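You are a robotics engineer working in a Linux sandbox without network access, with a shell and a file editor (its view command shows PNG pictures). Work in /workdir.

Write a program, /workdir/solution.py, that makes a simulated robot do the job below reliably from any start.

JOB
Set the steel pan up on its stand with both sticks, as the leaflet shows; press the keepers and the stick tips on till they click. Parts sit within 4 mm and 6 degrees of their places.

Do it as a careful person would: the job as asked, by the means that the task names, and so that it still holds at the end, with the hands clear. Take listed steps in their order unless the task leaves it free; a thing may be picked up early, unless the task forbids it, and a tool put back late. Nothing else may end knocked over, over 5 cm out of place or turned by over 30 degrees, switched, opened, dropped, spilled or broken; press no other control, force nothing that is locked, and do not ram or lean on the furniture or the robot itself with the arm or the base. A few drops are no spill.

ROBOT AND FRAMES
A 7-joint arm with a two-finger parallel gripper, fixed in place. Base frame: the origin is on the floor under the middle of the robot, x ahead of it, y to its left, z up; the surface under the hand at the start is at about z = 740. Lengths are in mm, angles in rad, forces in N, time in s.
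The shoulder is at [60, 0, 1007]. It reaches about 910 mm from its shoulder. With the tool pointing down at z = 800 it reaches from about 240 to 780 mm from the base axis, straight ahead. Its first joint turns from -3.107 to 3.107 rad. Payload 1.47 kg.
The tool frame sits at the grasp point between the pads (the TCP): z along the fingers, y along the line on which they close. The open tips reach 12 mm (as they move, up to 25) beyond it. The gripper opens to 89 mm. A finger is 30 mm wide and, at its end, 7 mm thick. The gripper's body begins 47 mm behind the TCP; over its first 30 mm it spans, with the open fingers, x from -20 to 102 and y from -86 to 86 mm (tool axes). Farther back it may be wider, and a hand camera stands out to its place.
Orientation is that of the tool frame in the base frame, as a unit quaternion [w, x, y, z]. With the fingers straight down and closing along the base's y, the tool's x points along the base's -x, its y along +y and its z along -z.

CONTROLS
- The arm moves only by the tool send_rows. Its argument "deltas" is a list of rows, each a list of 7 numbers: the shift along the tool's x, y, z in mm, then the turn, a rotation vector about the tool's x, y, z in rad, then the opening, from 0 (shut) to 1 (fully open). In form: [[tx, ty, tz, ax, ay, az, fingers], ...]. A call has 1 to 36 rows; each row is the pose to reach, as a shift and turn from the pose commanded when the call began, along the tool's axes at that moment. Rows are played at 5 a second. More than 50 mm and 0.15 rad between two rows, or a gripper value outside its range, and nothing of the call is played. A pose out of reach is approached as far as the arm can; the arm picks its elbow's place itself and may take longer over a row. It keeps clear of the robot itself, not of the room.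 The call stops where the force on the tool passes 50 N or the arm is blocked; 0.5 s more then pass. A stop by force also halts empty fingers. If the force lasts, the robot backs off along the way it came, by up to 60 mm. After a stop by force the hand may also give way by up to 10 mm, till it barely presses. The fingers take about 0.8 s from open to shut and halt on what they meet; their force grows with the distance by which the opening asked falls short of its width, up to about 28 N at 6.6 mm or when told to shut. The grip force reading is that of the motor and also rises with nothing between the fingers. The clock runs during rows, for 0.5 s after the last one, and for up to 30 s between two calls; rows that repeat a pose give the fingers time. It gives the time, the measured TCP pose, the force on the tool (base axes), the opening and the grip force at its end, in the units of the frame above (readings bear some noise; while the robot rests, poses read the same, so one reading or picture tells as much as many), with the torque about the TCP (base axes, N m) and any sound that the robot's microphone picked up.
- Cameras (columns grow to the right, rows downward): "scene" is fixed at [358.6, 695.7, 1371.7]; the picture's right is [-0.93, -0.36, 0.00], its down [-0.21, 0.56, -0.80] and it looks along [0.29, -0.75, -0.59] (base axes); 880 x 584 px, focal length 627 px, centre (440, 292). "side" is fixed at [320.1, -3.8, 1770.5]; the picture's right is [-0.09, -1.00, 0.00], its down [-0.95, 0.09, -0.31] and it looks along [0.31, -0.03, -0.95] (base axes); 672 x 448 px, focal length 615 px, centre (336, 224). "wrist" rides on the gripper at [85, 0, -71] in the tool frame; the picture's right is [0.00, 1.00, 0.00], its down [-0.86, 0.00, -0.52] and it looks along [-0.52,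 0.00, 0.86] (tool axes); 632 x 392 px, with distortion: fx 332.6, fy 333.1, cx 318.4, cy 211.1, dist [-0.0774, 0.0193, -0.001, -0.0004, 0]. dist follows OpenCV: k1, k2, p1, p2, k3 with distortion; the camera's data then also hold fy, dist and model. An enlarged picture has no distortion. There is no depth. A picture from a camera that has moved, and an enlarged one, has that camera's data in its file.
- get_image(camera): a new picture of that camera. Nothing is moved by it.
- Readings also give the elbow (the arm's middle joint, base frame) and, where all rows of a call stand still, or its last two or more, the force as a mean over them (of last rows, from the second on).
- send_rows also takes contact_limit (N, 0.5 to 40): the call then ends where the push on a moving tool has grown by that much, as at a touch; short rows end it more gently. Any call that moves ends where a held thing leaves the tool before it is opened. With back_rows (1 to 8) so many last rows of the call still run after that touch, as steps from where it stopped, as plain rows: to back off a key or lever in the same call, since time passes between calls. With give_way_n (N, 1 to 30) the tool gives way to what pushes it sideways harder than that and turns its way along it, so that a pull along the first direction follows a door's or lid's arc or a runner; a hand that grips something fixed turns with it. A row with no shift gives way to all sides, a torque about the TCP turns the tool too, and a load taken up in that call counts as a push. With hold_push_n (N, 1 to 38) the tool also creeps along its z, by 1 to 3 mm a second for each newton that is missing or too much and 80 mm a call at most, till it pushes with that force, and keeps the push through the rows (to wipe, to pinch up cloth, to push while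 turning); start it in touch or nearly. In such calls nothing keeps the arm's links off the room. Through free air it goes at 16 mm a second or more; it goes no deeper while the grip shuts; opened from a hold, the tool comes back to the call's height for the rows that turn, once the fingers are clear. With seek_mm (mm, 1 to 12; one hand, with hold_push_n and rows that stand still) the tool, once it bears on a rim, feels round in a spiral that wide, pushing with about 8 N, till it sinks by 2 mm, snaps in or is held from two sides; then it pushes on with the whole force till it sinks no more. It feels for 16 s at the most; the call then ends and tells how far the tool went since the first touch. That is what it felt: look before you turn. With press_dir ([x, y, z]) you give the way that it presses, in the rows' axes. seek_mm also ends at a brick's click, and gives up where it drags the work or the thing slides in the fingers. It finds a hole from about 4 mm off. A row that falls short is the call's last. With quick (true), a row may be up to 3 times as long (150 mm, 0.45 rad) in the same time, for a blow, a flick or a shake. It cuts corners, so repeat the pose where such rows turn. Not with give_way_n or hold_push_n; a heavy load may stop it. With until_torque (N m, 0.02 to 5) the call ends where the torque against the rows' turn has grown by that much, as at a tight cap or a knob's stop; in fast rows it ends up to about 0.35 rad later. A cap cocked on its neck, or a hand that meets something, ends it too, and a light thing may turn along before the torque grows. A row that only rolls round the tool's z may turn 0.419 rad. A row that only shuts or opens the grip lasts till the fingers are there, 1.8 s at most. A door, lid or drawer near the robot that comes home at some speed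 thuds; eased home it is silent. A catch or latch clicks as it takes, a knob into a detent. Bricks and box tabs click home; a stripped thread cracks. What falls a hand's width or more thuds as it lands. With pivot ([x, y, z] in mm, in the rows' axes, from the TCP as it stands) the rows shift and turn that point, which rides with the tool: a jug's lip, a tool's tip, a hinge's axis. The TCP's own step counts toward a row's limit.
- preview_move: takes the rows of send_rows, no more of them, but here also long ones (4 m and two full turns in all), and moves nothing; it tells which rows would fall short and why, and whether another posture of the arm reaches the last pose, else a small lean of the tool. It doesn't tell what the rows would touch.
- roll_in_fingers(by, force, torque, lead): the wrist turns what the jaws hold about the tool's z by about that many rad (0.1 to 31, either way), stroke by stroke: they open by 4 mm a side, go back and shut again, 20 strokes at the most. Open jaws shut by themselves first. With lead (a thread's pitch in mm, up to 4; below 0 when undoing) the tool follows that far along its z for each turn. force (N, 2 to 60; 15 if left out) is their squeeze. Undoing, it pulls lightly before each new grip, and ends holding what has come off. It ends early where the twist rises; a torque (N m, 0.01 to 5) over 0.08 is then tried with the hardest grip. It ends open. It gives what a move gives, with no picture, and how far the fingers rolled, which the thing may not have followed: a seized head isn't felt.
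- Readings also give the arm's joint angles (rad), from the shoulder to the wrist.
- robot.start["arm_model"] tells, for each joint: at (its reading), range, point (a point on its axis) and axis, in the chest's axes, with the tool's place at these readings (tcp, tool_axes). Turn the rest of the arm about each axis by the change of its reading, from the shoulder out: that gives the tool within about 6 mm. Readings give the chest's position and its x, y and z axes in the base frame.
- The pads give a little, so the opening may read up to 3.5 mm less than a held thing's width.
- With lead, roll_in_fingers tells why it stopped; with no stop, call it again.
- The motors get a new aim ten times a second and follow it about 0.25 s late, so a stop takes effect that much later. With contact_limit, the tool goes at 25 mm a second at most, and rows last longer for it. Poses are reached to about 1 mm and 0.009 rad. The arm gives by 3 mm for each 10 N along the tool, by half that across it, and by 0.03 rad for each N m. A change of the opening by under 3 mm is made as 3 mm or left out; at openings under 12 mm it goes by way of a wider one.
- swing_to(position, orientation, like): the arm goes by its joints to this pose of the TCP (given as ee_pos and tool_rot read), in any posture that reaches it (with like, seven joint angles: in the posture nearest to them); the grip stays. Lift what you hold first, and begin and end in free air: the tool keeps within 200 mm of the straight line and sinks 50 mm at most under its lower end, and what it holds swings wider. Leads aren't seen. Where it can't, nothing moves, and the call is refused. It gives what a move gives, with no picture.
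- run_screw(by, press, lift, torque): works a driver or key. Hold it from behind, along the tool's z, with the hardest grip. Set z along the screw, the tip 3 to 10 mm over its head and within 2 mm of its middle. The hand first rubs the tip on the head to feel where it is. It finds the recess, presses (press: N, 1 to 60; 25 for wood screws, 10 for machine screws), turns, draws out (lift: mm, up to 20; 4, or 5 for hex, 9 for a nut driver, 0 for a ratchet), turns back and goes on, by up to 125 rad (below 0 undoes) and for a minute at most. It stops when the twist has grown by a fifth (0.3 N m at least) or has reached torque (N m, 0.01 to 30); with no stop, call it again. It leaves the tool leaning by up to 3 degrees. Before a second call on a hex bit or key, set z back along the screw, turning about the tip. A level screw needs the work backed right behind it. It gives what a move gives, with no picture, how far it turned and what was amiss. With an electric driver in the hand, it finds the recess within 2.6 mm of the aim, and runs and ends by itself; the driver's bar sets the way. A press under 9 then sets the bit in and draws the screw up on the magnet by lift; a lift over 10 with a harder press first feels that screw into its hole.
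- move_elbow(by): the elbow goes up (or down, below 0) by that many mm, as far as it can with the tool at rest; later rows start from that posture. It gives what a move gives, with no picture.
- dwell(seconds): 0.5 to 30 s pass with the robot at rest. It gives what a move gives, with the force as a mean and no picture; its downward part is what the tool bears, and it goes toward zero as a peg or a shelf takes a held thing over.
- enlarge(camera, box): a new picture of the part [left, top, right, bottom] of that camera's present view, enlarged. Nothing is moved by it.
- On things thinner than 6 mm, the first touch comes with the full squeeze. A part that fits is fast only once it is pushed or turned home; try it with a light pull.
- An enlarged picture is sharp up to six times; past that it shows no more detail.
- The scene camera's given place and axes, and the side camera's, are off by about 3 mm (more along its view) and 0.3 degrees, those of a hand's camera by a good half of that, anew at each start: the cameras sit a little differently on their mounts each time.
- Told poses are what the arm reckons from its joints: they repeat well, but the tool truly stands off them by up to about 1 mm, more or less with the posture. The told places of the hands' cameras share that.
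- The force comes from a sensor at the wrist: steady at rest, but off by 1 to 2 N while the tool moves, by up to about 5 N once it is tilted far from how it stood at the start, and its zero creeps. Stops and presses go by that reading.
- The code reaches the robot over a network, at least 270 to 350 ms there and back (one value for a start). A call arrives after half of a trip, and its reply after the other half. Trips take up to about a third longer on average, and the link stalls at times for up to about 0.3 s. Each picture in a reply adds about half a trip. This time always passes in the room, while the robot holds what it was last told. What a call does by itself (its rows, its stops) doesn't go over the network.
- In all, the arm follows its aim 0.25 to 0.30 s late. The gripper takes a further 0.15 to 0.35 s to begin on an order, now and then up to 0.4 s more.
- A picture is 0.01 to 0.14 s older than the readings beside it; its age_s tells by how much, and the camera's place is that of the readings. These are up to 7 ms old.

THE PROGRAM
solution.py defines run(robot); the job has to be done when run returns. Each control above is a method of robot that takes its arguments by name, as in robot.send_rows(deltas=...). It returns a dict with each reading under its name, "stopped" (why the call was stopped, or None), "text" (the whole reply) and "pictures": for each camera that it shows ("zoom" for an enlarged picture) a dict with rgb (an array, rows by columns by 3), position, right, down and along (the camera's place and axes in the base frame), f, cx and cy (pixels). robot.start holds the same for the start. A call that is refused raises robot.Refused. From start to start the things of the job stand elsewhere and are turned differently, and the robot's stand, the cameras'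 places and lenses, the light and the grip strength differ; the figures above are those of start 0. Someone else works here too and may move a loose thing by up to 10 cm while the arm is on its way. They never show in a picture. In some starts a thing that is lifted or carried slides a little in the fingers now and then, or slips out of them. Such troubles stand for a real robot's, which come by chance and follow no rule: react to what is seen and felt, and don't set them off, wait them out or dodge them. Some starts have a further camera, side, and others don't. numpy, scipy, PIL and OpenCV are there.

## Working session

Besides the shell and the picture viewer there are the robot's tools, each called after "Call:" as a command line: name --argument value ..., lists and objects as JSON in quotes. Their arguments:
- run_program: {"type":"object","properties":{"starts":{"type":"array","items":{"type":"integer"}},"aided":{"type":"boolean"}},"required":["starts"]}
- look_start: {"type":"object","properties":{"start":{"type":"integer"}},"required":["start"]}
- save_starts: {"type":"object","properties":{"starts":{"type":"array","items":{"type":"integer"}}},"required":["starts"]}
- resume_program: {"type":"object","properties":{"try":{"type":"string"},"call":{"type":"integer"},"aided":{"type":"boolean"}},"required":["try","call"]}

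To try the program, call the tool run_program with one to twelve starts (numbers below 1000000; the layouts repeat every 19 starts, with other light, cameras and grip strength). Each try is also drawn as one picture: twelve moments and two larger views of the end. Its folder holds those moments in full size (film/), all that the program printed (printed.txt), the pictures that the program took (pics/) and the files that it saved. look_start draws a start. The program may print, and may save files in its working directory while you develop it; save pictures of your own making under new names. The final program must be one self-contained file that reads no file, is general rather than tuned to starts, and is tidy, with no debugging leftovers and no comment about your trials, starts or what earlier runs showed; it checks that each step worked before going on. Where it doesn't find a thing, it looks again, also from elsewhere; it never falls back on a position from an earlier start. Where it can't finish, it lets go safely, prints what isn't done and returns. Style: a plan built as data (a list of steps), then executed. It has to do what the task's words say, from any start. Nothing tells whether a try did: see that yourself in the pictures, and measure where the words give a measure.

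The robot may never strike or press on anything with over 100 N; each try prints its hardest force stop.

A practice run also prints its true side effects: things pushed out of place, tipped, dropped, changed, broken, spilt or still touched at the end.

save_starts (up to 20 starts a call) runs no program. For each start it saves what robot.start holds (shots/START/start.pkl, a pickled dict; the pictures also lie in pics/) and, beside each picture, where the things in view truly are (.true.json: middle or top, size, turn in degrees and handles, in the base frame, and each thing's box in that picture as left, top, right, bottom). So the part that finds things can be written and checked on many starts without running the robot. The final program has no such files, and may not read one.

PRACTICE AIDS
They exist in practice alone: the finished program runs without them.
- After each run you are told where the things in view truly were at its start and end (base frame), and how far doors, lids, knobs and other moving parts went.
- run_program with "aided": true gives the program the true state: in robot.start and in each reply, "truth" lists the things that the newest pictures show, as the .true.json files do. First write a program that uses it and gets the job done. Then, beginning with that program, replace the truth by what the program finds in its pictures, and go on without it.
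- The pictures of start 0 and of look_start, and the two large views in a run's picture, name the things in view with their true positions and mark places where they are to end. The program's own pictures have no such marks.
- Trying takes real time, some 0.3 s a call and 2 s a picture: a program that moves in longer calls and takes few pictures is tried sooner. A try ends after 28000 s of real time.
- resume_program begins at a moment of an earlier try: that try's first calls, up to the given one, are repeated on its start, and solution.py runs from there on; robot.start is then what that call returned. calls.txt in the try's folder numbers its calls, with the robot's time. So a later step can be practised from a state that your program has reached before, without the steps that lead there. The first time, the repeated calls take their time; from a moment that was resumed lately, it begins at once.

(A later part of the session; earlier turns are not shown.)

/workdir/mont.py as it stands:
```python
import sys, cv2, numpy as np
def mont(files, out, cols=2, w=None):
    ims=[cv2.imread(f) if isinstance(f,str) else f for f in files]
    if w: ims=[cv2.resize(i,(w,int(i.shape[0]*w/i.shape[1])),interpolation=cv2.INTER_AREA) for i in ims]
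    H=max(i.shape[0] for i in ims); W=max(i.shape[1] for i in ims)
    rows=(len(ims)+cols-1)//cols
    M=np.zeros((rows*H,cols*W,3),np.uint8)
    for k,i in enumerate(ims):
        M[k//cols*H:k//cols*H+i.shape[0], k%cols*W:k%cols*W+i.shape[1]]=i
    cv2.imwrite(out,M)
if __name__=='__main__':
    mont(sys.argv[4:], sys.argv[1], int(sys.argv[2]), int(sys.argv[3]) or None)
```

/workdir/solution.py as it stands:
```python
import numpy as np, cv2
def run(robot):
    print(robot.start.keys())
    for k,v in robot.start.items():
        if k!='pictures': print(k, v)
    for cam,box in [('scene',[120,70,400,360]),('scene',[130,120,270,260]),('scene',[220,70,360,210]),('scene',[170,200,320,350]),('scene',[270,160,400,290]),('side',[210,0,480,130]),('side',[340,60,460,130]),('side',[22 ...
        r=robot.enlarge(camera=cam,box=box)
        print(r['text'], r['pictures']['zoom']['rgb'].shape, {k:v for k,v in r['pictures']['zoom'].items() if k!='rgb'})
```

View /workdir/v/a.png

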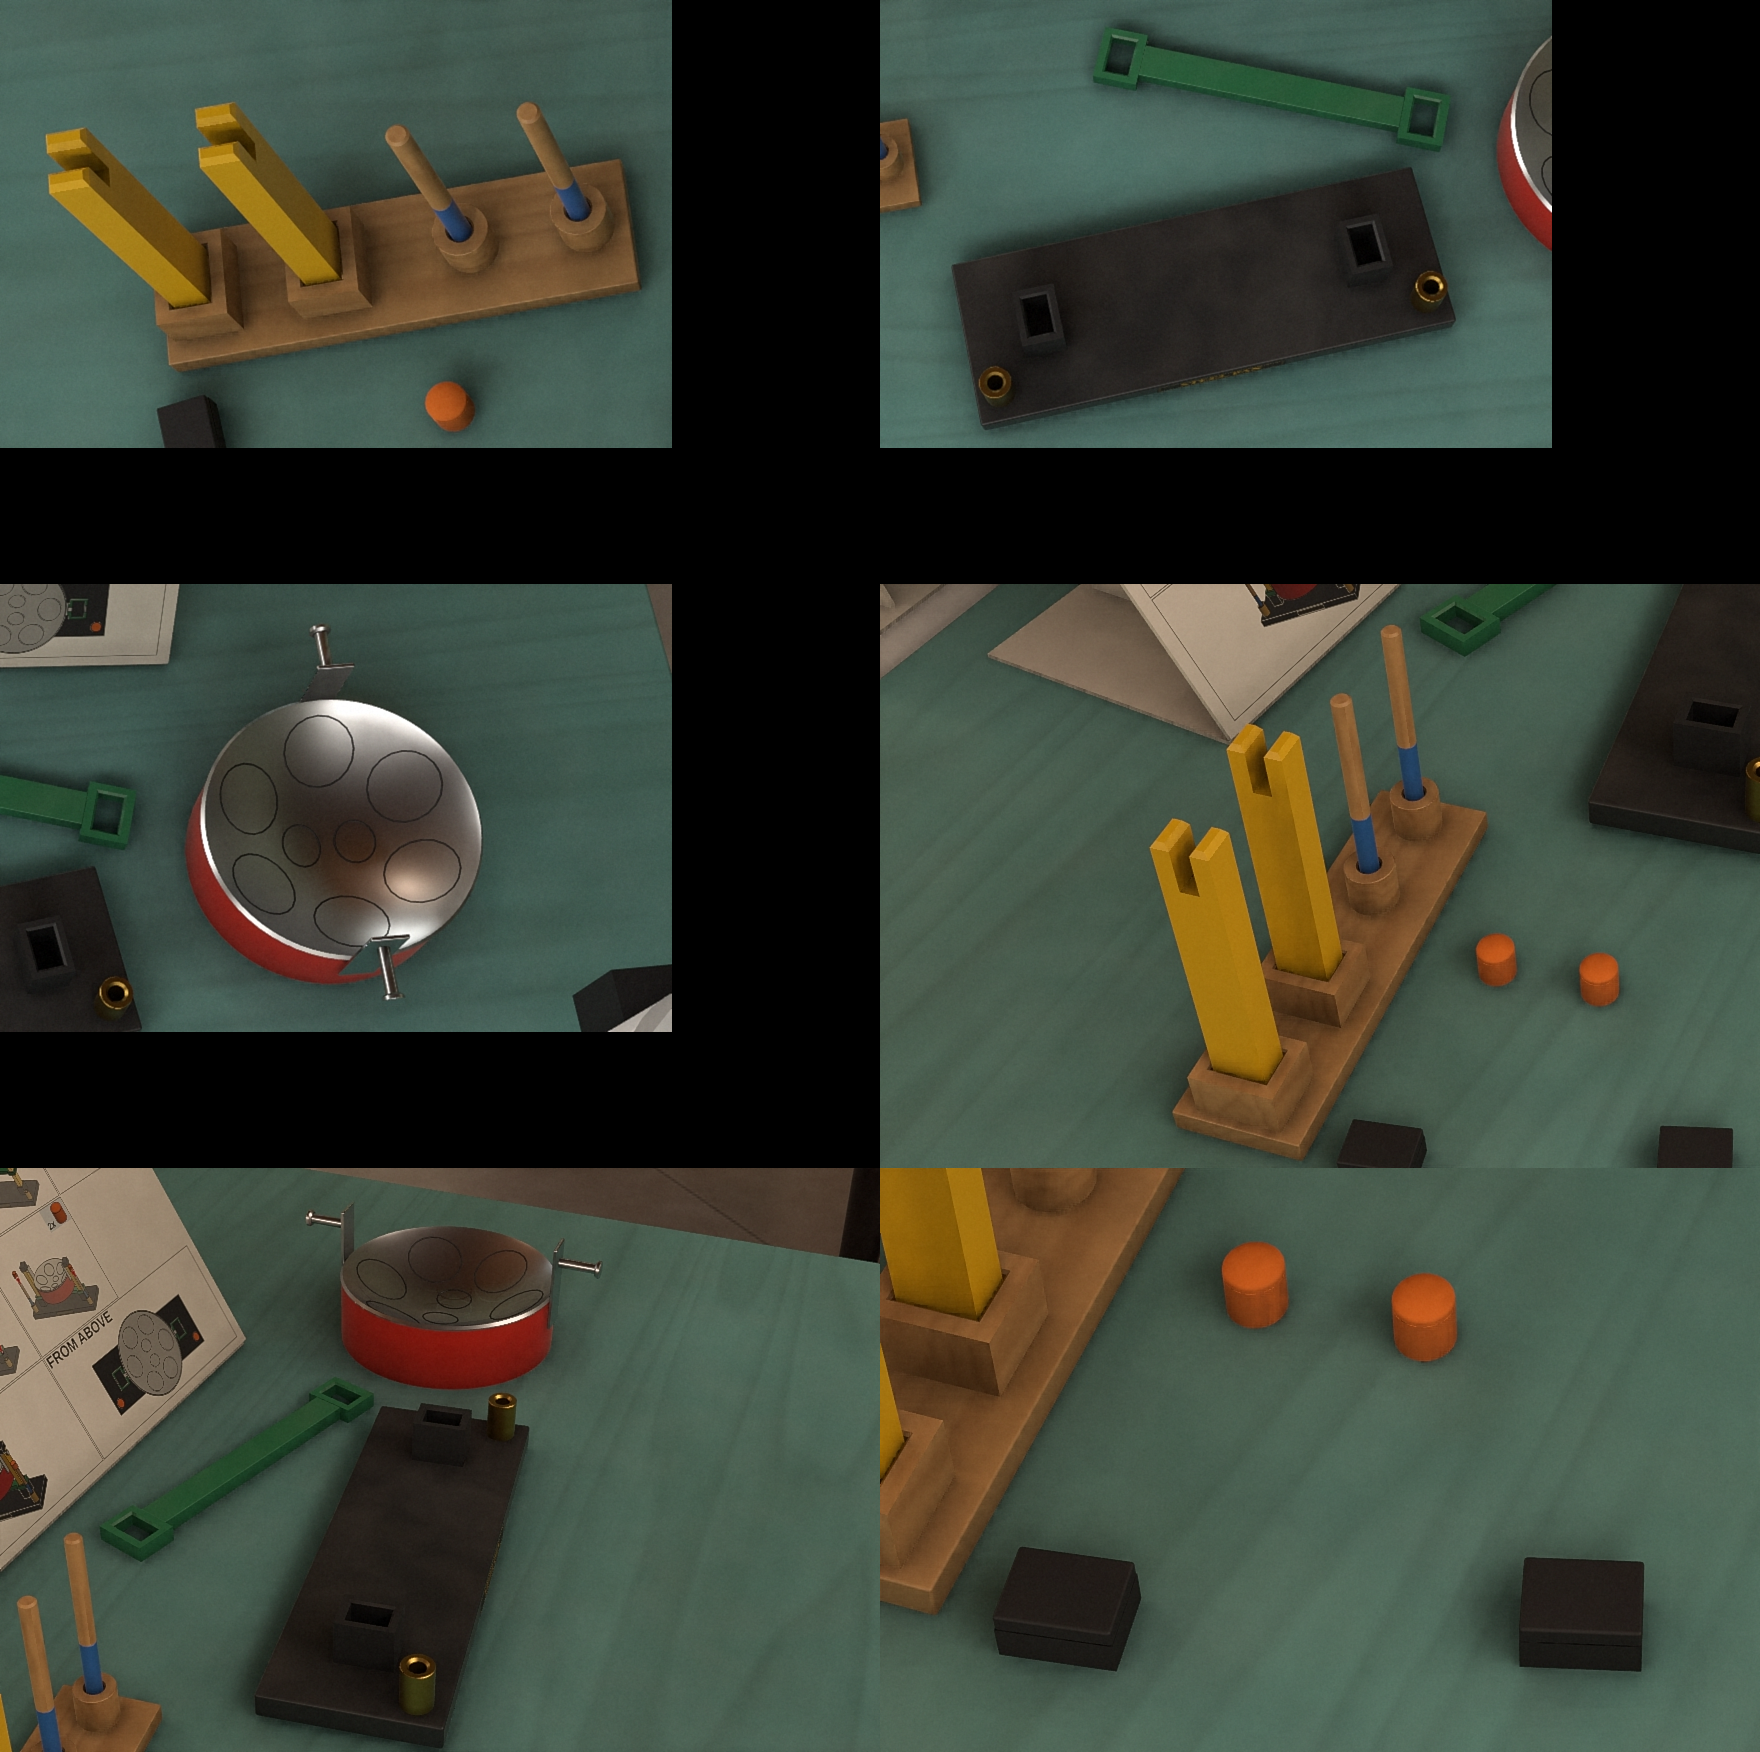

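View /workdir/v/b.png

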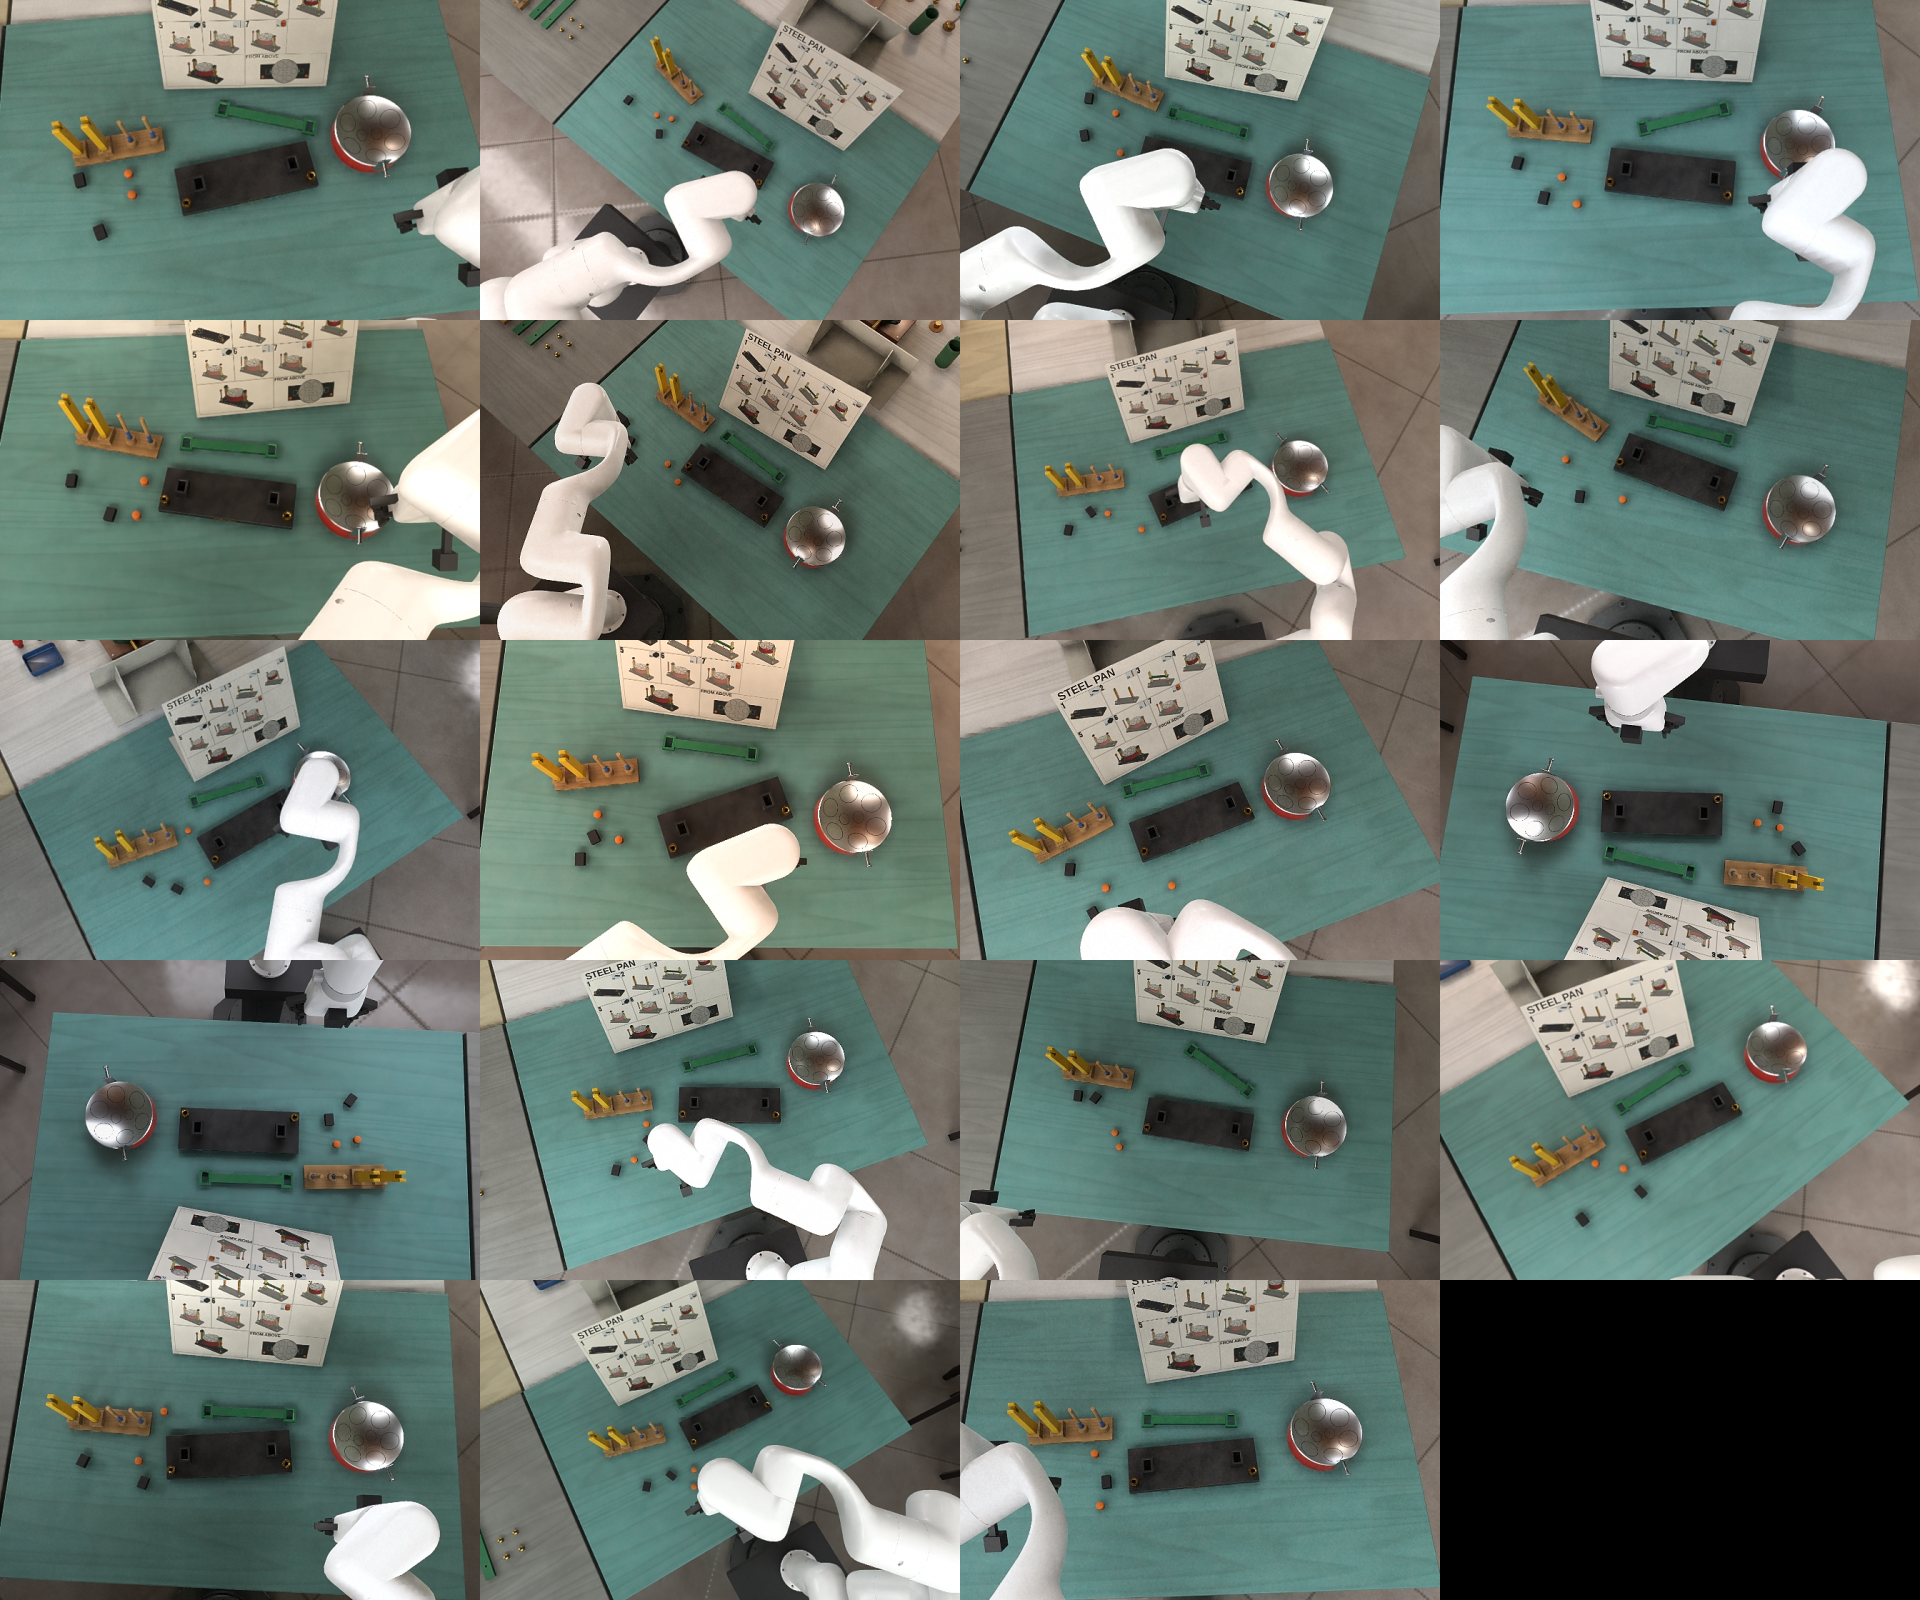

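View /workdir/v/c.png

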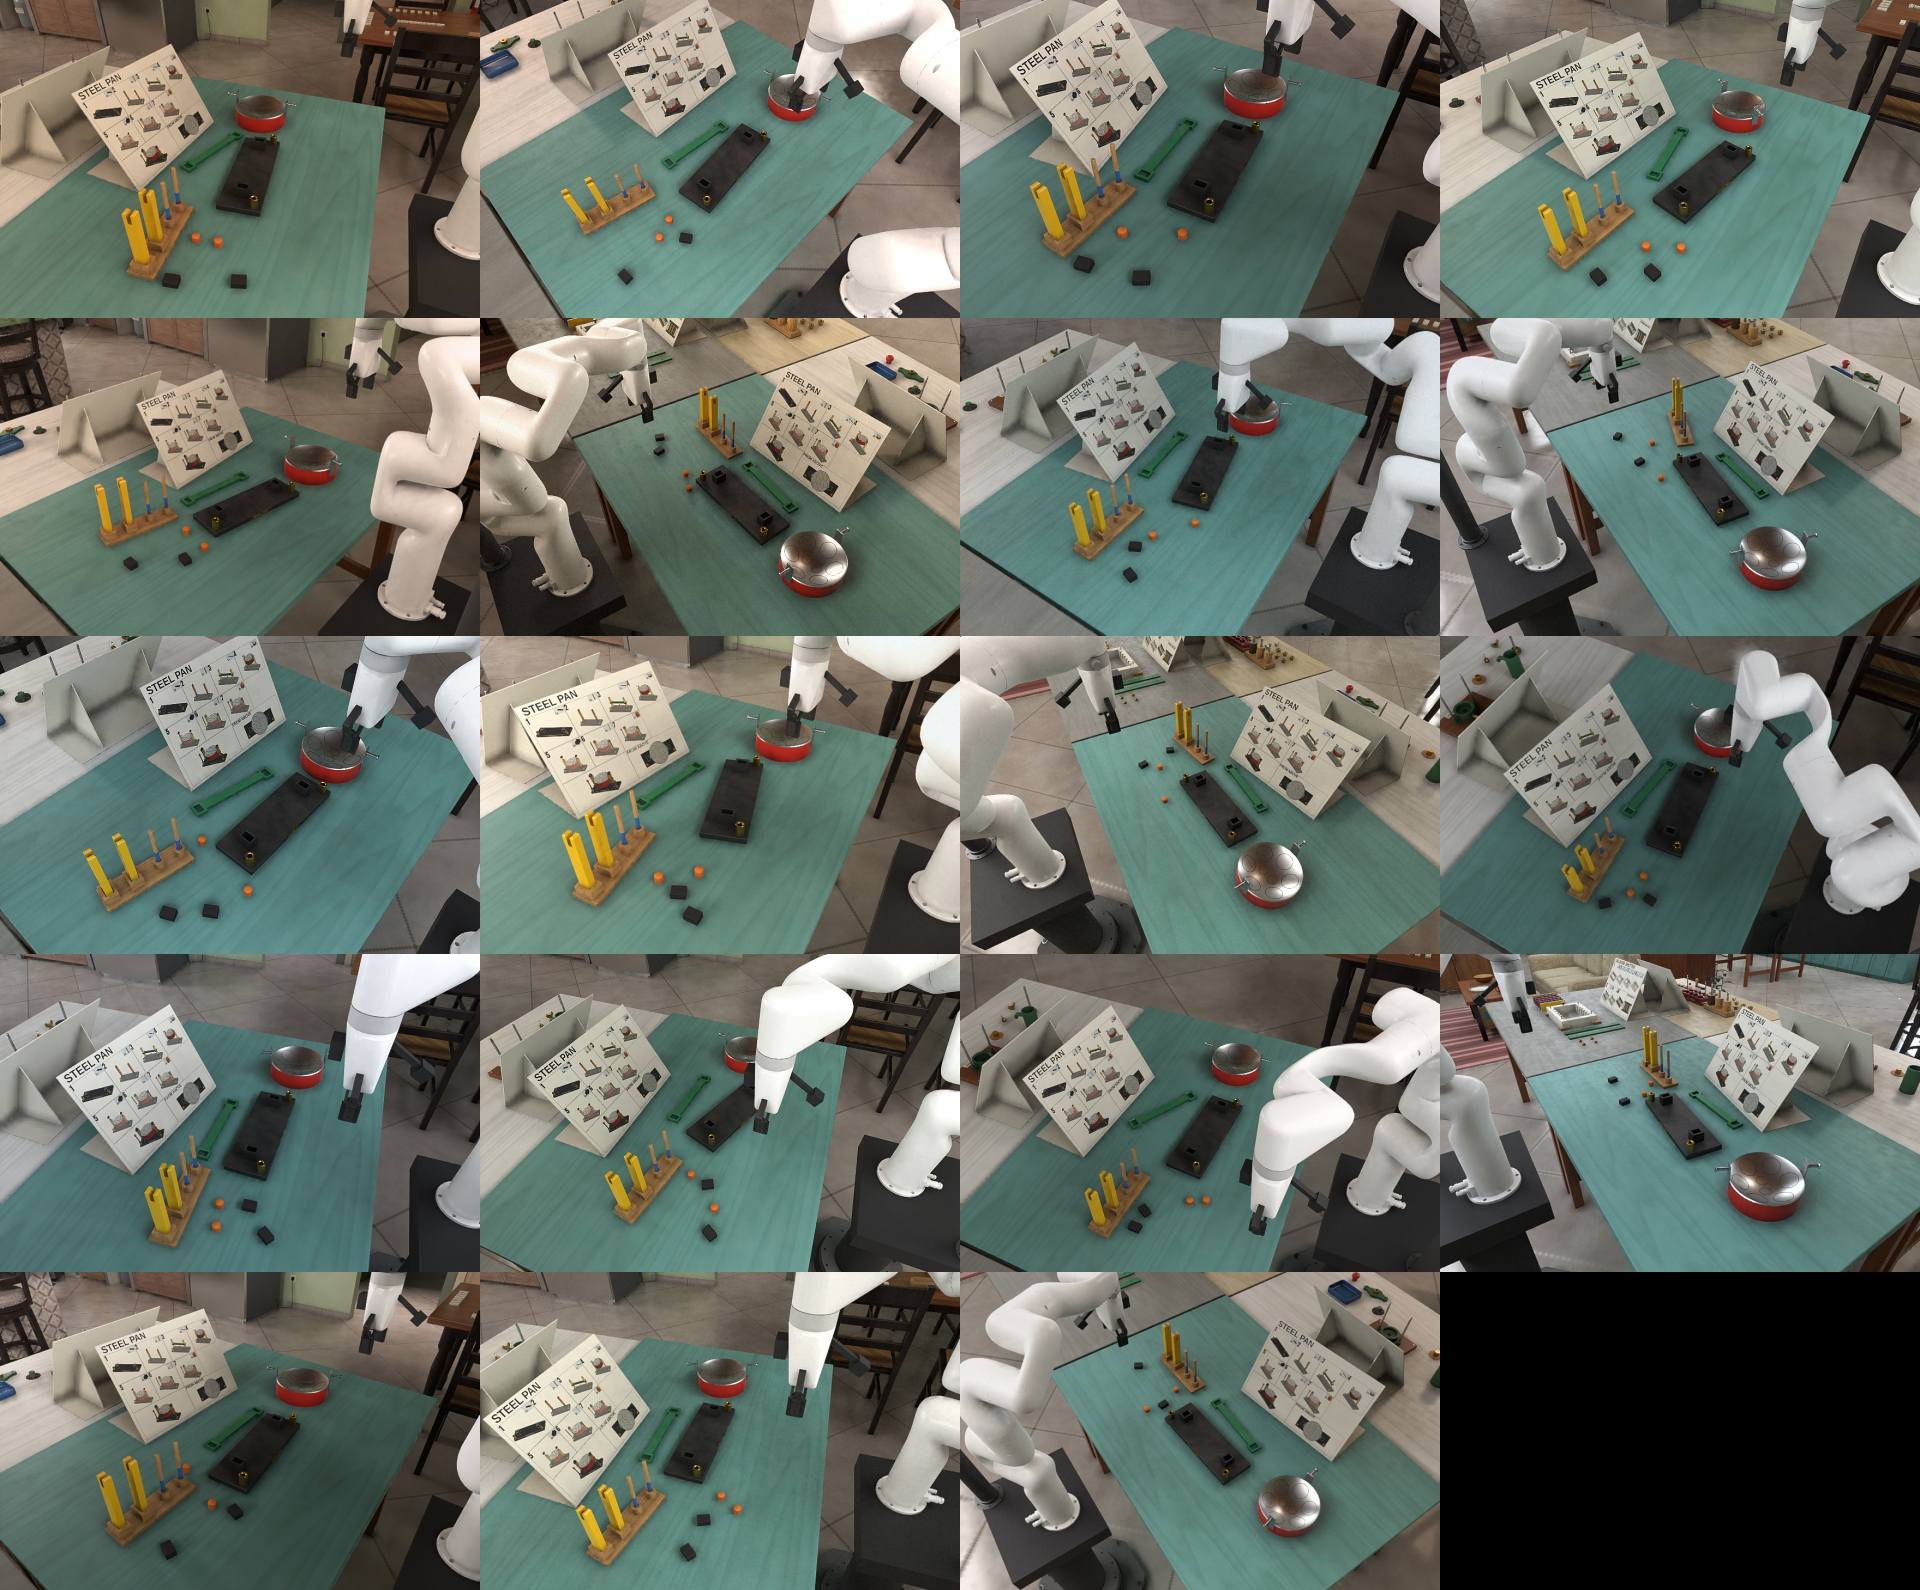

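```bash
cd /workdir; python3 - <<'E'
import pickle, json
for i in range(19):
    s=pickle.load(open(f'shots/{i}/start.pkl','rb'))
    w=s['pictures']['wrist']
    print(i, s['joint angles'], s['elbow'], (w['position']-s['ee_pos']).round(1), w['along'], w['f'],w['cx'],w['cy'],w['dist'], s['pictures']['scene']['f'], s['pictures']['scene']['rgb'].shape,s['pictures']['side']['f'])
print(s['arm_model']); print(w.keys())
E
```

```text
0 [-0.681, 0.03, -0.058, 1.768, 0.002, 1.344, 2.403] [105.0, -41.2, 1298.0] [-85.3   0.1  70.4] [ 0.5185  0.0019 -0.8551] 332.6 318.4 211.1 [-0.0774  0.0193 -0.001  -0.0004  0.    ] 627.1 (584, 880, 3) 615.4
1 [-0.682, -0.298, 0.281, 2.019, 0.084, 1.412, 2.717] [40.0, 35.0, 1302.1] [-84.9   0.   70.6] [ 5.168e-01  3.000e-04 -8.561e-01] 332.6 318.4 211.1 [-0.0774  0.0193 -0.001  -0.0004  0.    ] 628.0 (584, 880, 3) 421.9
2 [-1.635, -0.794, 1.031, 1.96, 0.66, 1.644, 2.428] [116.9, 187.0, 1231.8] [-84.8   0.1  70.5] [ 0.5175 -0.0011 -0.8558] 332.6 318.4 211.1 [-0.0774  0.0193 -0.001  -0.0004  0.    ] 735.2 (584, 880, 3) 501.5
3 [-0.461, 0.017, -0.096, 1.895, 0.002, 1.23, 2.583] [109.0, -30.0, 1299.0] [-84.7  -0.1  70.7] [ 0.517  -0.0021 -0.8561] 332.6 318.4 211.1 [-0.0774  0.0193 -0.001  -0.0004  0.    ] 648.0 (584, 880, 3) 586.5
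4 [-1.295, 0.044, 0.555, 1.669, -0.023, 1.436, 2.403] [102.0, -47.1, 1298.1] [-85.1   0.   70.5] [ 0.5163  0.0014 -0.8564] 332.6 318.4 211.1 [-0.0774  0.0193 -0.001  -0.0004  0.    ] 802.3 (584, 880, 3) 602.3
5 [1.011, -0.258, -0.419, 2.072, -0.108, 1.307, -2.512] [63.0, -35.0, 1303.0] [-85.1   0.1  70.3] [ 0.5165  0.0024 -0.8564] 332.6 318.4 211.1 [-0.0774  0.0193 -0.001  -0.0004  0.    ] 802.3 (584, 880, 3) 615.4
6 [1.756, -0.946, -1.265, 1.946, -0.885, 1.585, -2.48] [151.0, -215.0, 1191.0] [-85.4   0.2  70.6] [ 5.173e-01 -1.000e-04 -8.558e-01] 332.6 318.4 211.1 [-0.0774  0.0193 -0.001  -0.0004  0.    ] 802.3 (584, 880, 3) 615.4
7 [0.632, -0.136, -0.005, 1.991, 0.0, 1.286, -2.515] [70.1, 7.0, 1303.9] [-84.9   0.   70.7] [ 5.17e-01 -7.00e-04 -8.56e-01] 332.6 318.4 211.1 [-0.0774  0.0193 -0.001  -0.0004  0.    ] 783.3 (584, 880, 3) 558.6
8 [-1.677, -0.77, 1.031, 1.957, 0.641, 1.632, 2.386] [124.0, 179.0, 1236.0] [-85.    0.2  70.7] [ 0.5174 -0.0019 -0.8558] 332.6 318.4 211.1 [-0.0774  0.0193 -0.001  -0.0004  0.    ] 733.3 (584, 880, 3) 615.4
9 [-1.81, -0.871, 1.155, 2.169, 0.782, 1.461, 2.196] [157.2, 193.0, 1211.9] [-85.4   0.   70.5] [ 5.158e-01 -7.000e-04 -8.568e-01] 332.6 318.4 211.1 [-0.0774  0.0193 -0.001  -0.0004  0.    ] 680.0 (584, 880, 3) 590.0
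10 [1.253, -0.611, -0.621, 2.105, -0.34, 1.555, -2.414] [47.1, -136.1, 1271.0] [-84.9  -0.2  70.8] [ 0.5186  0.0011 -0.855 ] 332.6 318.4 211.1 [-0.0774  0.0193 -0.001  -0.0004  0.    ] 534.6 (584, 880, 3) 534.0
11 [-1.705, -0.764, 1.028, 1.939, 0.637, 1.644, 2.365] [128.9, 176.1, 1237.0] [-84.7   0.1  70.5] [ 5.158e-01 -5.000e-04 -8.567e-01] 332.6 318.4 211.1 [-0.0774  0.0193 -0.001  -0.0004  0.    ] 802.3 (584, 880, 3) 548.6
12 [1.143, -0.642, -0.611, 2.218, -0.353, 1.48, -2.477] [29.0, -141.1, 1267.1] [-84.7  -0.2  70.6] [ 0.5165 -0.0019 -0.8563] 332.6 318.4 211.1 [-0.0774  0.0193 -0.001  -0.0004  0.    ] 631.6 (584, 880, 3) 545.8
13 [1.658, -0.597, -1.087, 2.176, -0.541, 1.311, -2.337] [118.8, -140.0, 1263.0] [-85.2   0.   70.6] [ 0.5177  0.0015 -0.8555] 332.6 318.4 211.1 [-0.0774  0.0193 -0.001  -0.0004  0.    ] 564.7 (584, 880, 3) 615.4
14 [0.97, -0.175, 0.009, 1.984, 0.0, 1.332, -2.162] [59.9, 0.9, 1304.8] [-85.4   0.   70.6] [ 0.5193 -0.0011 -0.8546] 332.6 318.4 211.1 [-0.0774  0.0193 -0.001  -0.0004  0.    ] 802.3 (584, 880, 3) 503.0
15 [0.974, -0.389, 0.002, 2.208, 0.0, 1.323, -2.166] [24.9, -51.9, 1297.8] [-84.8   0.2  70.6] [ 5.171e-01 -5.000e-04 -8.560e-01] 332.6 318.4 211.1 [-0.0774  0.0193 -0.001  -0.0004  0.    ] 620.2 (584, 880, 3) 528.9
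16 [-0.674, -0.077, 0.042, 1.958, 0.003, 1.258, 2.506] [85.0, -17.1, 1303.2] [-85.2  -0.2  70.8] [ 5.171e-01  7.000e-04 -8.559e-01] 332.6 318.4 211.1 [-0.0774  0.0193 -0.001  -0.0004  0.    ] 644.0 (584, 880, 3) 575.5
17 [1.232, -0.635, -0.606, 2.121, -0.344, 1.564, -2.416] [42.2, -141.1, 1268.1] [-85.2   0.   70.5] [ 0.5184  0.0021 -0.8551] 332.6 318.4 211.1 [-0.0774  0.0193 -0.001  -0.0004  0.    ] 625.2 (584, 880, 3) 424.4
18 [0.576, -0.066, 0.002, 1.784, 0.0, 1.424, -2.564] [88.0, 18.1, 1303.1] [-85.   -0.1  70.6] [ 0.5172  0.0012 -0.8559] 332.6 318.4 211.1 [-0.0774  0.0193 -0.001  -0.0004  0.    ] 775.6 (584, 880, 3) 602.0
{'at': [0.57526, -0.0658, 0.00157, 1.7832, 0.0, 1.42401, -2.56424], 'range': [[-3.05433, 3.05433], [-2.02458, 2.05949], [-3.05433, 3.05433], [-0.05236, 3.15905], [-3.05433, 3.05433], [-1.65806, 3.10669], [-3.05433, 3.05433]], 'point': [[60.0, 0.0, 0.0], [60.0, 0.0, 0.0], [43.8, -10.5, 292.4], [87.8, 18.1, 295.8], [381.2, 209.1, 322.4], [381.2, 209.1, 322.4], [444.9, 250.5, 225.4]], 'axis': [[0.0, 0.0, 1.0], [-0.544, 0.8391, 0.0], [-0.0551, -0.0357, 0.9978], [-0.5454, 0.8382, -0.0001], [0.8292, 0.5395, -0.1462], [-0.5454, 0.8382, 0.0], [0.0001, 0.0, -1.0]], 'slides': [False, False, False, False, False, False, False], 'tcp': [445.0, 250.5, 75.6], 'tool_axes': [[-1.0, 0.0005, -0.0001], [0.0005, 1.0, 0.0], [0.0001, 0.0, -1.0]]}
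dict_keys(['position', 'right', 'down', 'along', 'f', 'cx', 'cy', 'fy', 'dist', 'model', 'age_s', 'rgb'])
```

```bash
cd /workdir; cat > base.py <<'E'
import numpy as np, cv2, pickle
from scipy.spatial.transform import Rotation as Rot
D=np.pi/180
def Rz(a): return Rot.from_rotvec([0,0,a]).as_matrix()
def frame(head, tilt=0.):
    c,s=np.cos(tilt),np.sin(tilt)
    return Rz(head)@np.array([[c,0,s],[0,-1,0],[s,0,-c]])
def quat(R):
    x,y,z,w=Rot.from_matrix(R).as_quat(); return [w,x,y,z]
CAM=np.array([85.,0,-70.6]); TILT=np.arctan2(.517,.856)
class Arm:
    def __init__(s,robot):
        s.r=robot; s.g=1.; s.take(robot.start); s.n=0
    def take(s,r):
        s.last=r; s.p=np.array(r['ee_pos'],float); w,x,y,z=r['tool_rot']; s.R=Rot.from_quat([x,y,z,w]).as_matrix(); return r
    def rows(s,p,R,g,step=40,ang=.12):
        d=s.R.T@(np.array(p)-s.p); rv=Rot.from_matrix(s.R.T@R).as_rotvec()
        n=int(max(1,np.ceil(np.linalg.norm(d)/step),np.ceil(np.linalg.norm(rv)/ang)))
        return [[*map(float,d*k/n),*map(float,rv*k/n),g] for k in range(1,n+1)]
    def go(s,p,R=None,g=None,step=40,ang=.12,**kw):
        if g is not None: s.g=g
        R=s.R if R is None else R
        rows=s.rows(p,R,s.g,step,ang)
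        r=s.take(s.r.send_rows(deltas=rows[:36],**kw))
        if len(rows)>36 and not r['stopped']: return s.go(p,R,g,step,ang,**kw)
        print('go',np.round(p,1),'err',np.round(s.p-p,1),np.round(Rot.from_matrix(R.T@s.R).as_rotvec(),3),'F',r['contact_force'],'T',r['wrist_torque'],'w',r['gripper_width'],r['joint angles'],r['stopped'],list(r.get('pictures',{})),r['time_s'])
        return r
    def grip(s,w,n=1):
        s.g=w/89
        r=s.take(s.r.send_rows(deltas=[[0,0,0,0,0,0,s.g]]*n)); print('grip',w,r['gripper_width'],r['grip_force'],r['contact_force'],r['wrist_torque'],r['time_s']); return r
    def swing(s,p,R,like):
        r=s.take(s.r.swing_to(position=list(map(float,p)),orientation=quat(R),like=like)); print(r['text']); return r
    def view(s,target,head,tilt,dist):
        R=frame(head,tilt); along=R@np.array([-np.sin(TILT),0,np.cos(TILT)]); down=R@np.array([-np.cos(TILT),0,-np.sin(TILT)])
        ray=along-0.25*down; ray/=np.linalg.norm(ray)
        s.go(np.array(target)-dist*ray-R@CAM,R)
    def shot(s,name,cam='wrist',box=None):
        r=s.r.enlarge(camera=cam,box=box) if box else s.r.get_image(camera=cam)
        pic=r['pictures']['zoom' if box else cam]
        pickle.dump(dict(pic,p=s.p,R=s.R),open(name+'.pkl','wb')); cv2.imwrite(name+'.png',pic['rgb'][...,::-1]); return pic
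E
cat base.py > solution.py; cat >> solution.py <<'E'
def run(robot):
    a=Arm(robot)
    a.swing([480,-100,1080],frame(0,20*D),[0,0,0,1.7,0,1.4,0])
    print(a.go([480,0,1080],frame(0,20*D))['text'])
    r=robot.get_image(camera='wrist'); print(r['text'], r.keys())
    a.shot('over')
    pl=np.array([608,-43,0.]); u=Rz(-83*D)[:,0]
    box=[198,53,438,202]
    def both(n): a.shot(n); a.shot(n+'z',box=box)
    a.view(pl+112*u+[0,0,790],0,31*D,180); both('sockR')
    a.view(pl+150*u+[-40,0,790],0,0*D,200); both('sockR2')
    a.view(pl-112*u+[0,0,790],0,31*D,180); both('sockL')
    a.view(pl+[0,0,790],0,31*D,350); both('plinth')
    a.go([550,200,1060],frame(0,31*D))
    a.view([712,320,918],0,45*D,170); both('posts')
    a.view([723,198,887],0,45*D,170); both('sticks')
    a.go([550,200,1060],frame(0,31*D))
    a.view([510,307,757],0,31*D,170); both('keeper')
    a.view([591,231,757],0,15*D,170); both('tip')
    a.go([550,0,1000],frame(0,31*D))
    a.view([727,-208,752],0,31*D,220); both('brace')
    a.go([550,-300,1050],frame(0,31*D))
    a.view([685,-354,820],0,31*D,330); both('pan')
    a.view([585,-354,830],0,31*D,170); both('ear')
    a.view([585,-354,830],60*D,0*D,170); both('ear2')
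    a.view([585,-354,830],-90*D,0*D,170); both('ear3')
    a.shot('scene',cam='scene'); a.shot('side',cam='side')
E
```

```text
(no output)
```

Call:
run_program --starts '[0]' --aided true

```text
start 0: the program ran to its end; ended at 67 s after 49 calls; force stops 0; side effects: none; picture: runs/003_start0/film.png
truly, at the start (base frame, mm): steel pan plinth middle [608.0, -43.0, 766.0], turned -83.0 degrees; yellow fork post middle [710.0, 351.0, 835.0], turned -85.0 degrees; pan stick middle [721.0, 226.0, 819.0], turned -85.0 degrees; yellow fork post middle [715.0, 291.0, 835.0], turned -85.0 degrees; pan stick middle [726.0, 171.0, 819.0], turned -85.0 degrees; green brace middle [760.0, -108.0, 746.0], turned -108.0 degrees; steel pan middle [685.0, -354.0, 791.0], turned 0.0 degrees; black keeper middle [510.0, 307.0, 748.0], turned -71.0 degrees; orange stick tip middle [645.0, 238.0, 750.0], turned -106.0 degrees; black keeper middle [641.0, 357.0, 748.0], turned -77.0 degrees; orange stick tip middle [591.0, 231.0, 750.0], turned -78.0 degrees
truly, at the end (base frame, mm): steel pan plinth middle [608.0, -43.0, 766.0], turned -83.0 degrees; yellow fork post middle [710.0, 351.0, 835.0], turned -85.0 degrees; pan stick middle [721.0, 226.0, 819.0], turned -85.0 degrees; yellow fork post middle [715.0, 291.0, 835.0], turned -85.0 degrees; pan stick middle [726.0, 171.0, 819.0], turned -85.0 degrees; green brace middle [760.0, -108.0, 746.0], turned -108.0 degrees; steel pan middle [685.0, -354.0, 791.0], turned 0.0 degrees; black keeper middle [510.0, 307.0, 748.0], turned -71.0 degrees; orange stick tip middle [645.0, 238.0, 750.0], turned -106.0 degrees; black keeper middle [641.0, 357.0, 748.0], turned -77.0 degrees; orange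 stick tip middle [591.0, 231.0, 750.0], turned -78.0 degrees; leaflet middle [948.0, -72.0, 873.0], turned -94.0 degrees
] err [-0.1 -1.1 -0. ] [ 0.002 -0.001  0.001] F [0.0, -0.2, 0.1] T [0.05, 0.03, 0.0] w 89.0 [0.14, -0.543, -0.251, 2.573, -0.131, 0.56, -0.021] None [] 19.1
go [ 550  200 1060] err [ 0.   0.1 -0.4] [ 0.    -0.003  0.   ] F [-0.1, -0.2, 0.0] T [0.05, 0.0, 0.0] w 89.0 [0.171, -0.178, 0.267, 2.15, -0.281, 0.689, 0.621] None [] 22.7
go [622.3 320.  958.2] err [0.9 0.3 0.4] [ 0.004 -0.001  0.002] F [-0.1, -0.4, -0.1] T [0.08, -0.01, 0.04] w 89.0 [0.291, 0.305, 0.309, 1.918, -1.183, 0.51, 1.508] None [] 24.7
go [633.3 198.  927.2] err [-0.6 -0.2  0.1] [-0.001  0.003 -0.007] F [0.2, -0.1, -0.6] T [0.04, -0.01, -0.01] w 89.0 [0.145, 0.222, 0.164, 2.11, -1.407, 0.246, 1.588] None [] 27.6
go [ 550  200 1060] err [ 0.7 -0.6 -0.2] [-0.001  0.006  0.004] F [0.0, -0.3, -0.3] T [0.06, -0.02, 0.02] w 89.0 [0.155, -0.18, 0.281, 2.155, -0.283, 0.679, 0.625] None [] 31.1
go [432.6 307.  817.7] err [-1.1  1.   1.3] [ 0.002 -0.005  0.007] F [-0.1, -0.2, 0.0] T [0.06, -0.01, 0.01] w 89.0 [0.229, 0.194, 0.513, 2.395, -1.269, 0.456, 1.862] None [] 34.4
go [533.4 231.  836.7] err [-0.7  1.5  0.3] [ 0.005  0.001 -0.005] F [-0.2, 0.5, -0.2] T [-0.04, -0.02, -0.02] w 89.0 [-0.103, 0.298, 0.586, 2.196, -0.567, 0.52, 0.909] None [] 37.2
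go [ 550    0 1000] err [-0.6 -0.5  1.4] [-0.004 -0.003  0.001] F [0.2, -0.1, -0.6] T [0.04, -0.02, -0.01] w 89.0 [-0.274, -0.284, 0.272, 2.442, 0.154, 0.44, -0.108] None [] 40.8
go [ 637.6 -208.   861.3] err [1.8 1.  1.2] [-0.004  0.002 -0.001] F [-0.2, -0.2, -0.3] T [0.04, -0.04, 0.0] w 89.0 [-0.468, 0.379, 0.14, 2.065, 0.59, 0.225, -0.895] None [] 43.9
go [ 550 -300 1050] err [-0.1 -1.3 -0.9] [-0.004  0.002 -0.001] F [-0.2, 0.0, -0.5] T [0.02, -0.04, -0.01] w 89.0 [-0.62, 0.016, -0.023, 1.958, 0.457, 0.77, -0.909] None [] 47.9
go [ 569.2 -354.  1036. ] err [-0.4  1.3  0.3] [ 0.005 -0.003  0.004] F [-0.1, -0.1, -0.4] T [0.04, -0.03, -0.01] w 89.0 [-0.654, 0.183, -0.051, 1.778, 0.492, 0.815, -0.974] None [] 50.0
go [ 507.6 -354.   890.7] err [ 0.5 -1.4 -0.5] [-0.002  0.002 -0.001] F [0.2, -0.1, -0.3] T [0.04, 0.02, -0.01] w 89.0 [-0.782, 0.234, 0.047, 2.119, 0.78, 0.499, -1.381] None [] 53.6
go [ 567.5 -384.3  921.9] err [-0.2 -0.3  0.3] [ 0.002  0.001 -0.   ] F [-0.1, 0.4, 0.1] T [-0.06, -0.01, 0.0] w 89.0 [-0.644, 0.62, -0.007, 1.304, 0.003, 1.22, -1.698] None [] 57.6
go [ 585.  -319.   921.9] err [ 0.   0.5 -0.2] [ 0.001 -0.001 -0.003] F [-0.1, -0.2, 0.2] T [0.02, -0.01, -0.01] w 89.0 [-0.229, 0.565, -0.426, 1.447, 0.244, 1.182, 0.878] None [] 64.1
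```

```bash
cd /workdir; ls runs/003_start0; head -c 3500 runs/003_start0/printed.txt; cd runs/003_start0; python3 ../../mont.py ../../v/a.png 3 0 over.png plinth.png plinthz.png sockR.png sockRz.png sockR2.png sockR2z.png sockL.png sockLz.png posts.png postsz.png sticks.png; python3 ../../mont.py ../../v/b.png 3 0 sticksz.png keeperz.png tipz.png brace.png bracez.png pan.png ear.png earz.png ear2.png ear2z.png ear3.png ear3z.png
```

```text
brace.pkl
brace.png
bracez.pkl
bracez.png
calls.txt
ear.pkl
ear.png
ear2.pkl
ear2.png
ear2z.pkl
ear2z.png
ear3.pkl
ear3.png
ear3z.pkl
ear3z.png
earz.pkl
earz.png
film
film.png
keeper.pkl
keeper.png
keeperz.pkl
keeperz.png
over.pkl
over.png
pan.pkl
pan.png
panz.pkl
panz.png
pics
plinth.pkl
plinth.png
plinthz.pkl
plinthz.png
posts.pkl
posts.png
postsz.pkl
postsz.png
printed.txt
scene.pkl
scene.png
side.pkl
side.png
sockL.pkl
sockL.png
sockLz.pkl
sockLz.png
sockR.pkl
sockR.png
sockR2.pkl
sockR2.png
sockR2z.pkl
sockR2z.png
sockRz.pkl
sockRz.png
solution.py
sticks.pkl
sticks.png
sticksz.pkl
sticksz.png
tip.pkl
tip.png
tipz.pkl
tipz.png
time_s: 4.1
ee_pos: [480.6, -100.2, 1080.1]
tool_rot: [-0.001, 0.985, -0.001, 0.174]
contact_force: [0.2, 0.0, 0.3]
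wrist_torque: [0.02, 0.05, -0.01]
gripper_width: 89.0
grip_force: 0.0
joint angles: [-0.445, -0.428, 0.138, 2.238, 0.194, 1.0, -0.386]
elbow: [-3.9, 37.8, 1295.0]
chest position: [-0.1, 0.1, 1007.0]
chest axes: [[1.0, 0.0, 0.0], [0.0, 1.0, 0.0], [0.0, 0.0, 1.0]]
go [ 480    0 1080] err [-0.7 -0.1 -0.6] [-0.001  0.001  0.004] F [0.0, -0.2, -0.2] T [0.04, 0.0, 0.0] w 89.0 [-0.372, -0.501, 0.3, 2.281, 0.202, 1.0, -0.157] None [] 5.6
time_s: 5.6
ee_pos: [479.3, -0.1, 1079.4]
tool_rot: [0.0, 0.985, -0.002, 0.174]
contact_force: [0.0, -0.2, -0.2]
wrist_torque: [0.04, 0.0, 0.0]
gripper_width: 89.0
grip_force: 0.0
joint angles: [-0.372, -0.501, 0.3, 2.281, 0.202, 1.0, -0.157]
elbow: [-25.0, 50.1, 1288.1]
joints allow a turn about the tool's z of: [3.84, -3.84]
chest position: [-0.1, 0.1, 1007.0]
chest axes: [[1.0, 0.0, 0.0], [0.0, 1.0, 0.0], [0.0, 0.0, 1.0]]
taken dict_keys(['stopped', 'text', 'taken', 'truth', 'pictures'])
go [ 541.9 -154.2  860.4] err [ 0.1  0.1 -0.2] [-0.001 -0.005 -0.004] F [-0.1, -0.2, -0.2] T [0.06, -0.01, 0.01] w 89.0 [-0.288, 0.098, 0.04, 2.433, 0.956, 0.148, -1.171] None [] 9.2
go [ 560.1 -191.9  910.6] err [-0.1 -0.7  1. ] [ 0.     0.006 -0.002] F [-0.2, 0.0, -0.2] T [0.0, -0.03, 0.0] w 89.0 [-0.209, 0.269, -0.175, 1.871, 0.058, 1.0, -0.41] None [] 12.2
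go [514.6  68.2 860.4] err [0.  1.  0.2] [-0.004 -0.003 -0.001] F [0.1, -0.2, 0.0] T [0.05, 0.01, 0.01] w 89.0 [-0.192, -0.028, 0.222, 2.618, -0.913, 0.019, 0.942] None [] 15.8
go [ 487.4  -43.  1025.4] err [-0.1 -1.1 -0. ] [ 0.002 -0.001  0.001] F [0.0, -0.2, 0.1] T [0.05, 0.03, 0.0] w 89.0 [0.14, -0.543, -0.251, 2.573, -0.131, 0.56, -0.021] None [] 19.1
go [ 550  200 1060] err [ 0.   0.1 -0.4] [ 0.    -0.003  0.   ] F [-0.1, -0.2, 0.0] T [0.05, 0.0, 0.0] w 89.0 [0.171, -0.178, 0.267, 2.15, -0.281, 0.689, 0.621] None [] 22.7
go [622.3 320.  958.2] err [0.9 0.3 0.4] [ 0.004 -0.001  0.002] F [-0.1, -0.4, -0.1] T [0.08, -0.01, 0.04] w 89.0 [0.291, 0.305, 0.309, 1.918, -1.183, 0.51, 1.508] None [] 24.7
go [633.3 198.  927.2] err [-0.6 -0.2  0.1] [-0.001  0.003 -0.007] F [0.2, -0.1, -0.6] T [0.04, -0.01, -0.01] w 89.0 [0.145, 0.222, 0.164, 2.11, -1.407, 0.246, 1.588] None [] 27.6
go [ 550  200 1060] err [ 0.7 -0.6 -0.2] [-0.001  0.006  0.004] F [0.0, -0.3, -0.3] T [0.06, -0.02, 0.02] w 89.0 [0.155, -0.18, 0.281, 2.155, -0.283, 0.679, 0.625] None [] 31.1
go [432.6 307.  817.7] err [-1.1  1.   1.3] [ 0.002 -0.005  0.007] F [-0.1, -0.2, 0.0] T [0.06, -0.01, 0.01] w 89.0 [0.229, 0.194, 0.513, 2.395, -1.269, 0.456, 1.862] None [] 34.4
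go [533.4 231.  836.7] err [-0.7  1.5  0.3] [ 0.005  0.001 -0.005] F [-0.2, 0.5, -0.2] T [-0.04, -0.02, -0.02] w 89.0 [-0.103, 0.298, 0.586, 2.196, -0.567, 0.52, 0.909] None [] 37.2
go [ 550    0 1000] err [-0.6 -0.5  1.4] [-0.004 -0.003  0.001] F [0.2, -0.1, -0.6] T [0.04, -0.02, -0.01] w 89.0 [-0.274, -0.284, 0.272, 2.442, 0.154, 0.44, -0.108] None [] 40.8
go [ 637.6 -208.   861.3] err [1.8 1.  1.2] [-0.004  0.002 -0.001] F [-0.2, -0.2, -0.3] T [0.04, -0.04, 0.0] w 89.0 [-0.468, 0.379, 0.14, 2.065, 0.59, 0.225, -0.895] None [] 43.9
go [ 550 -300 1050] err [-0.1 -1.3 -0.9] [-0.004  0.002 -0.001] F [-0.2, 0.0, -0.5] T [0.02, -0.04, -0.01] w 89.0 [-0.62, 0.016, -0.023, 1.958, 0.457, 0.77, -0.909] None [] 47.9
go [ 569.2 -354.  1036. ] err [-0.4  1.3  0.3] [ 0.005 -0.003  0.004] F [-0.1, -0.1, -0.4] T [0.04, -0.03, -0.01] w 89.0 [-0.65
```

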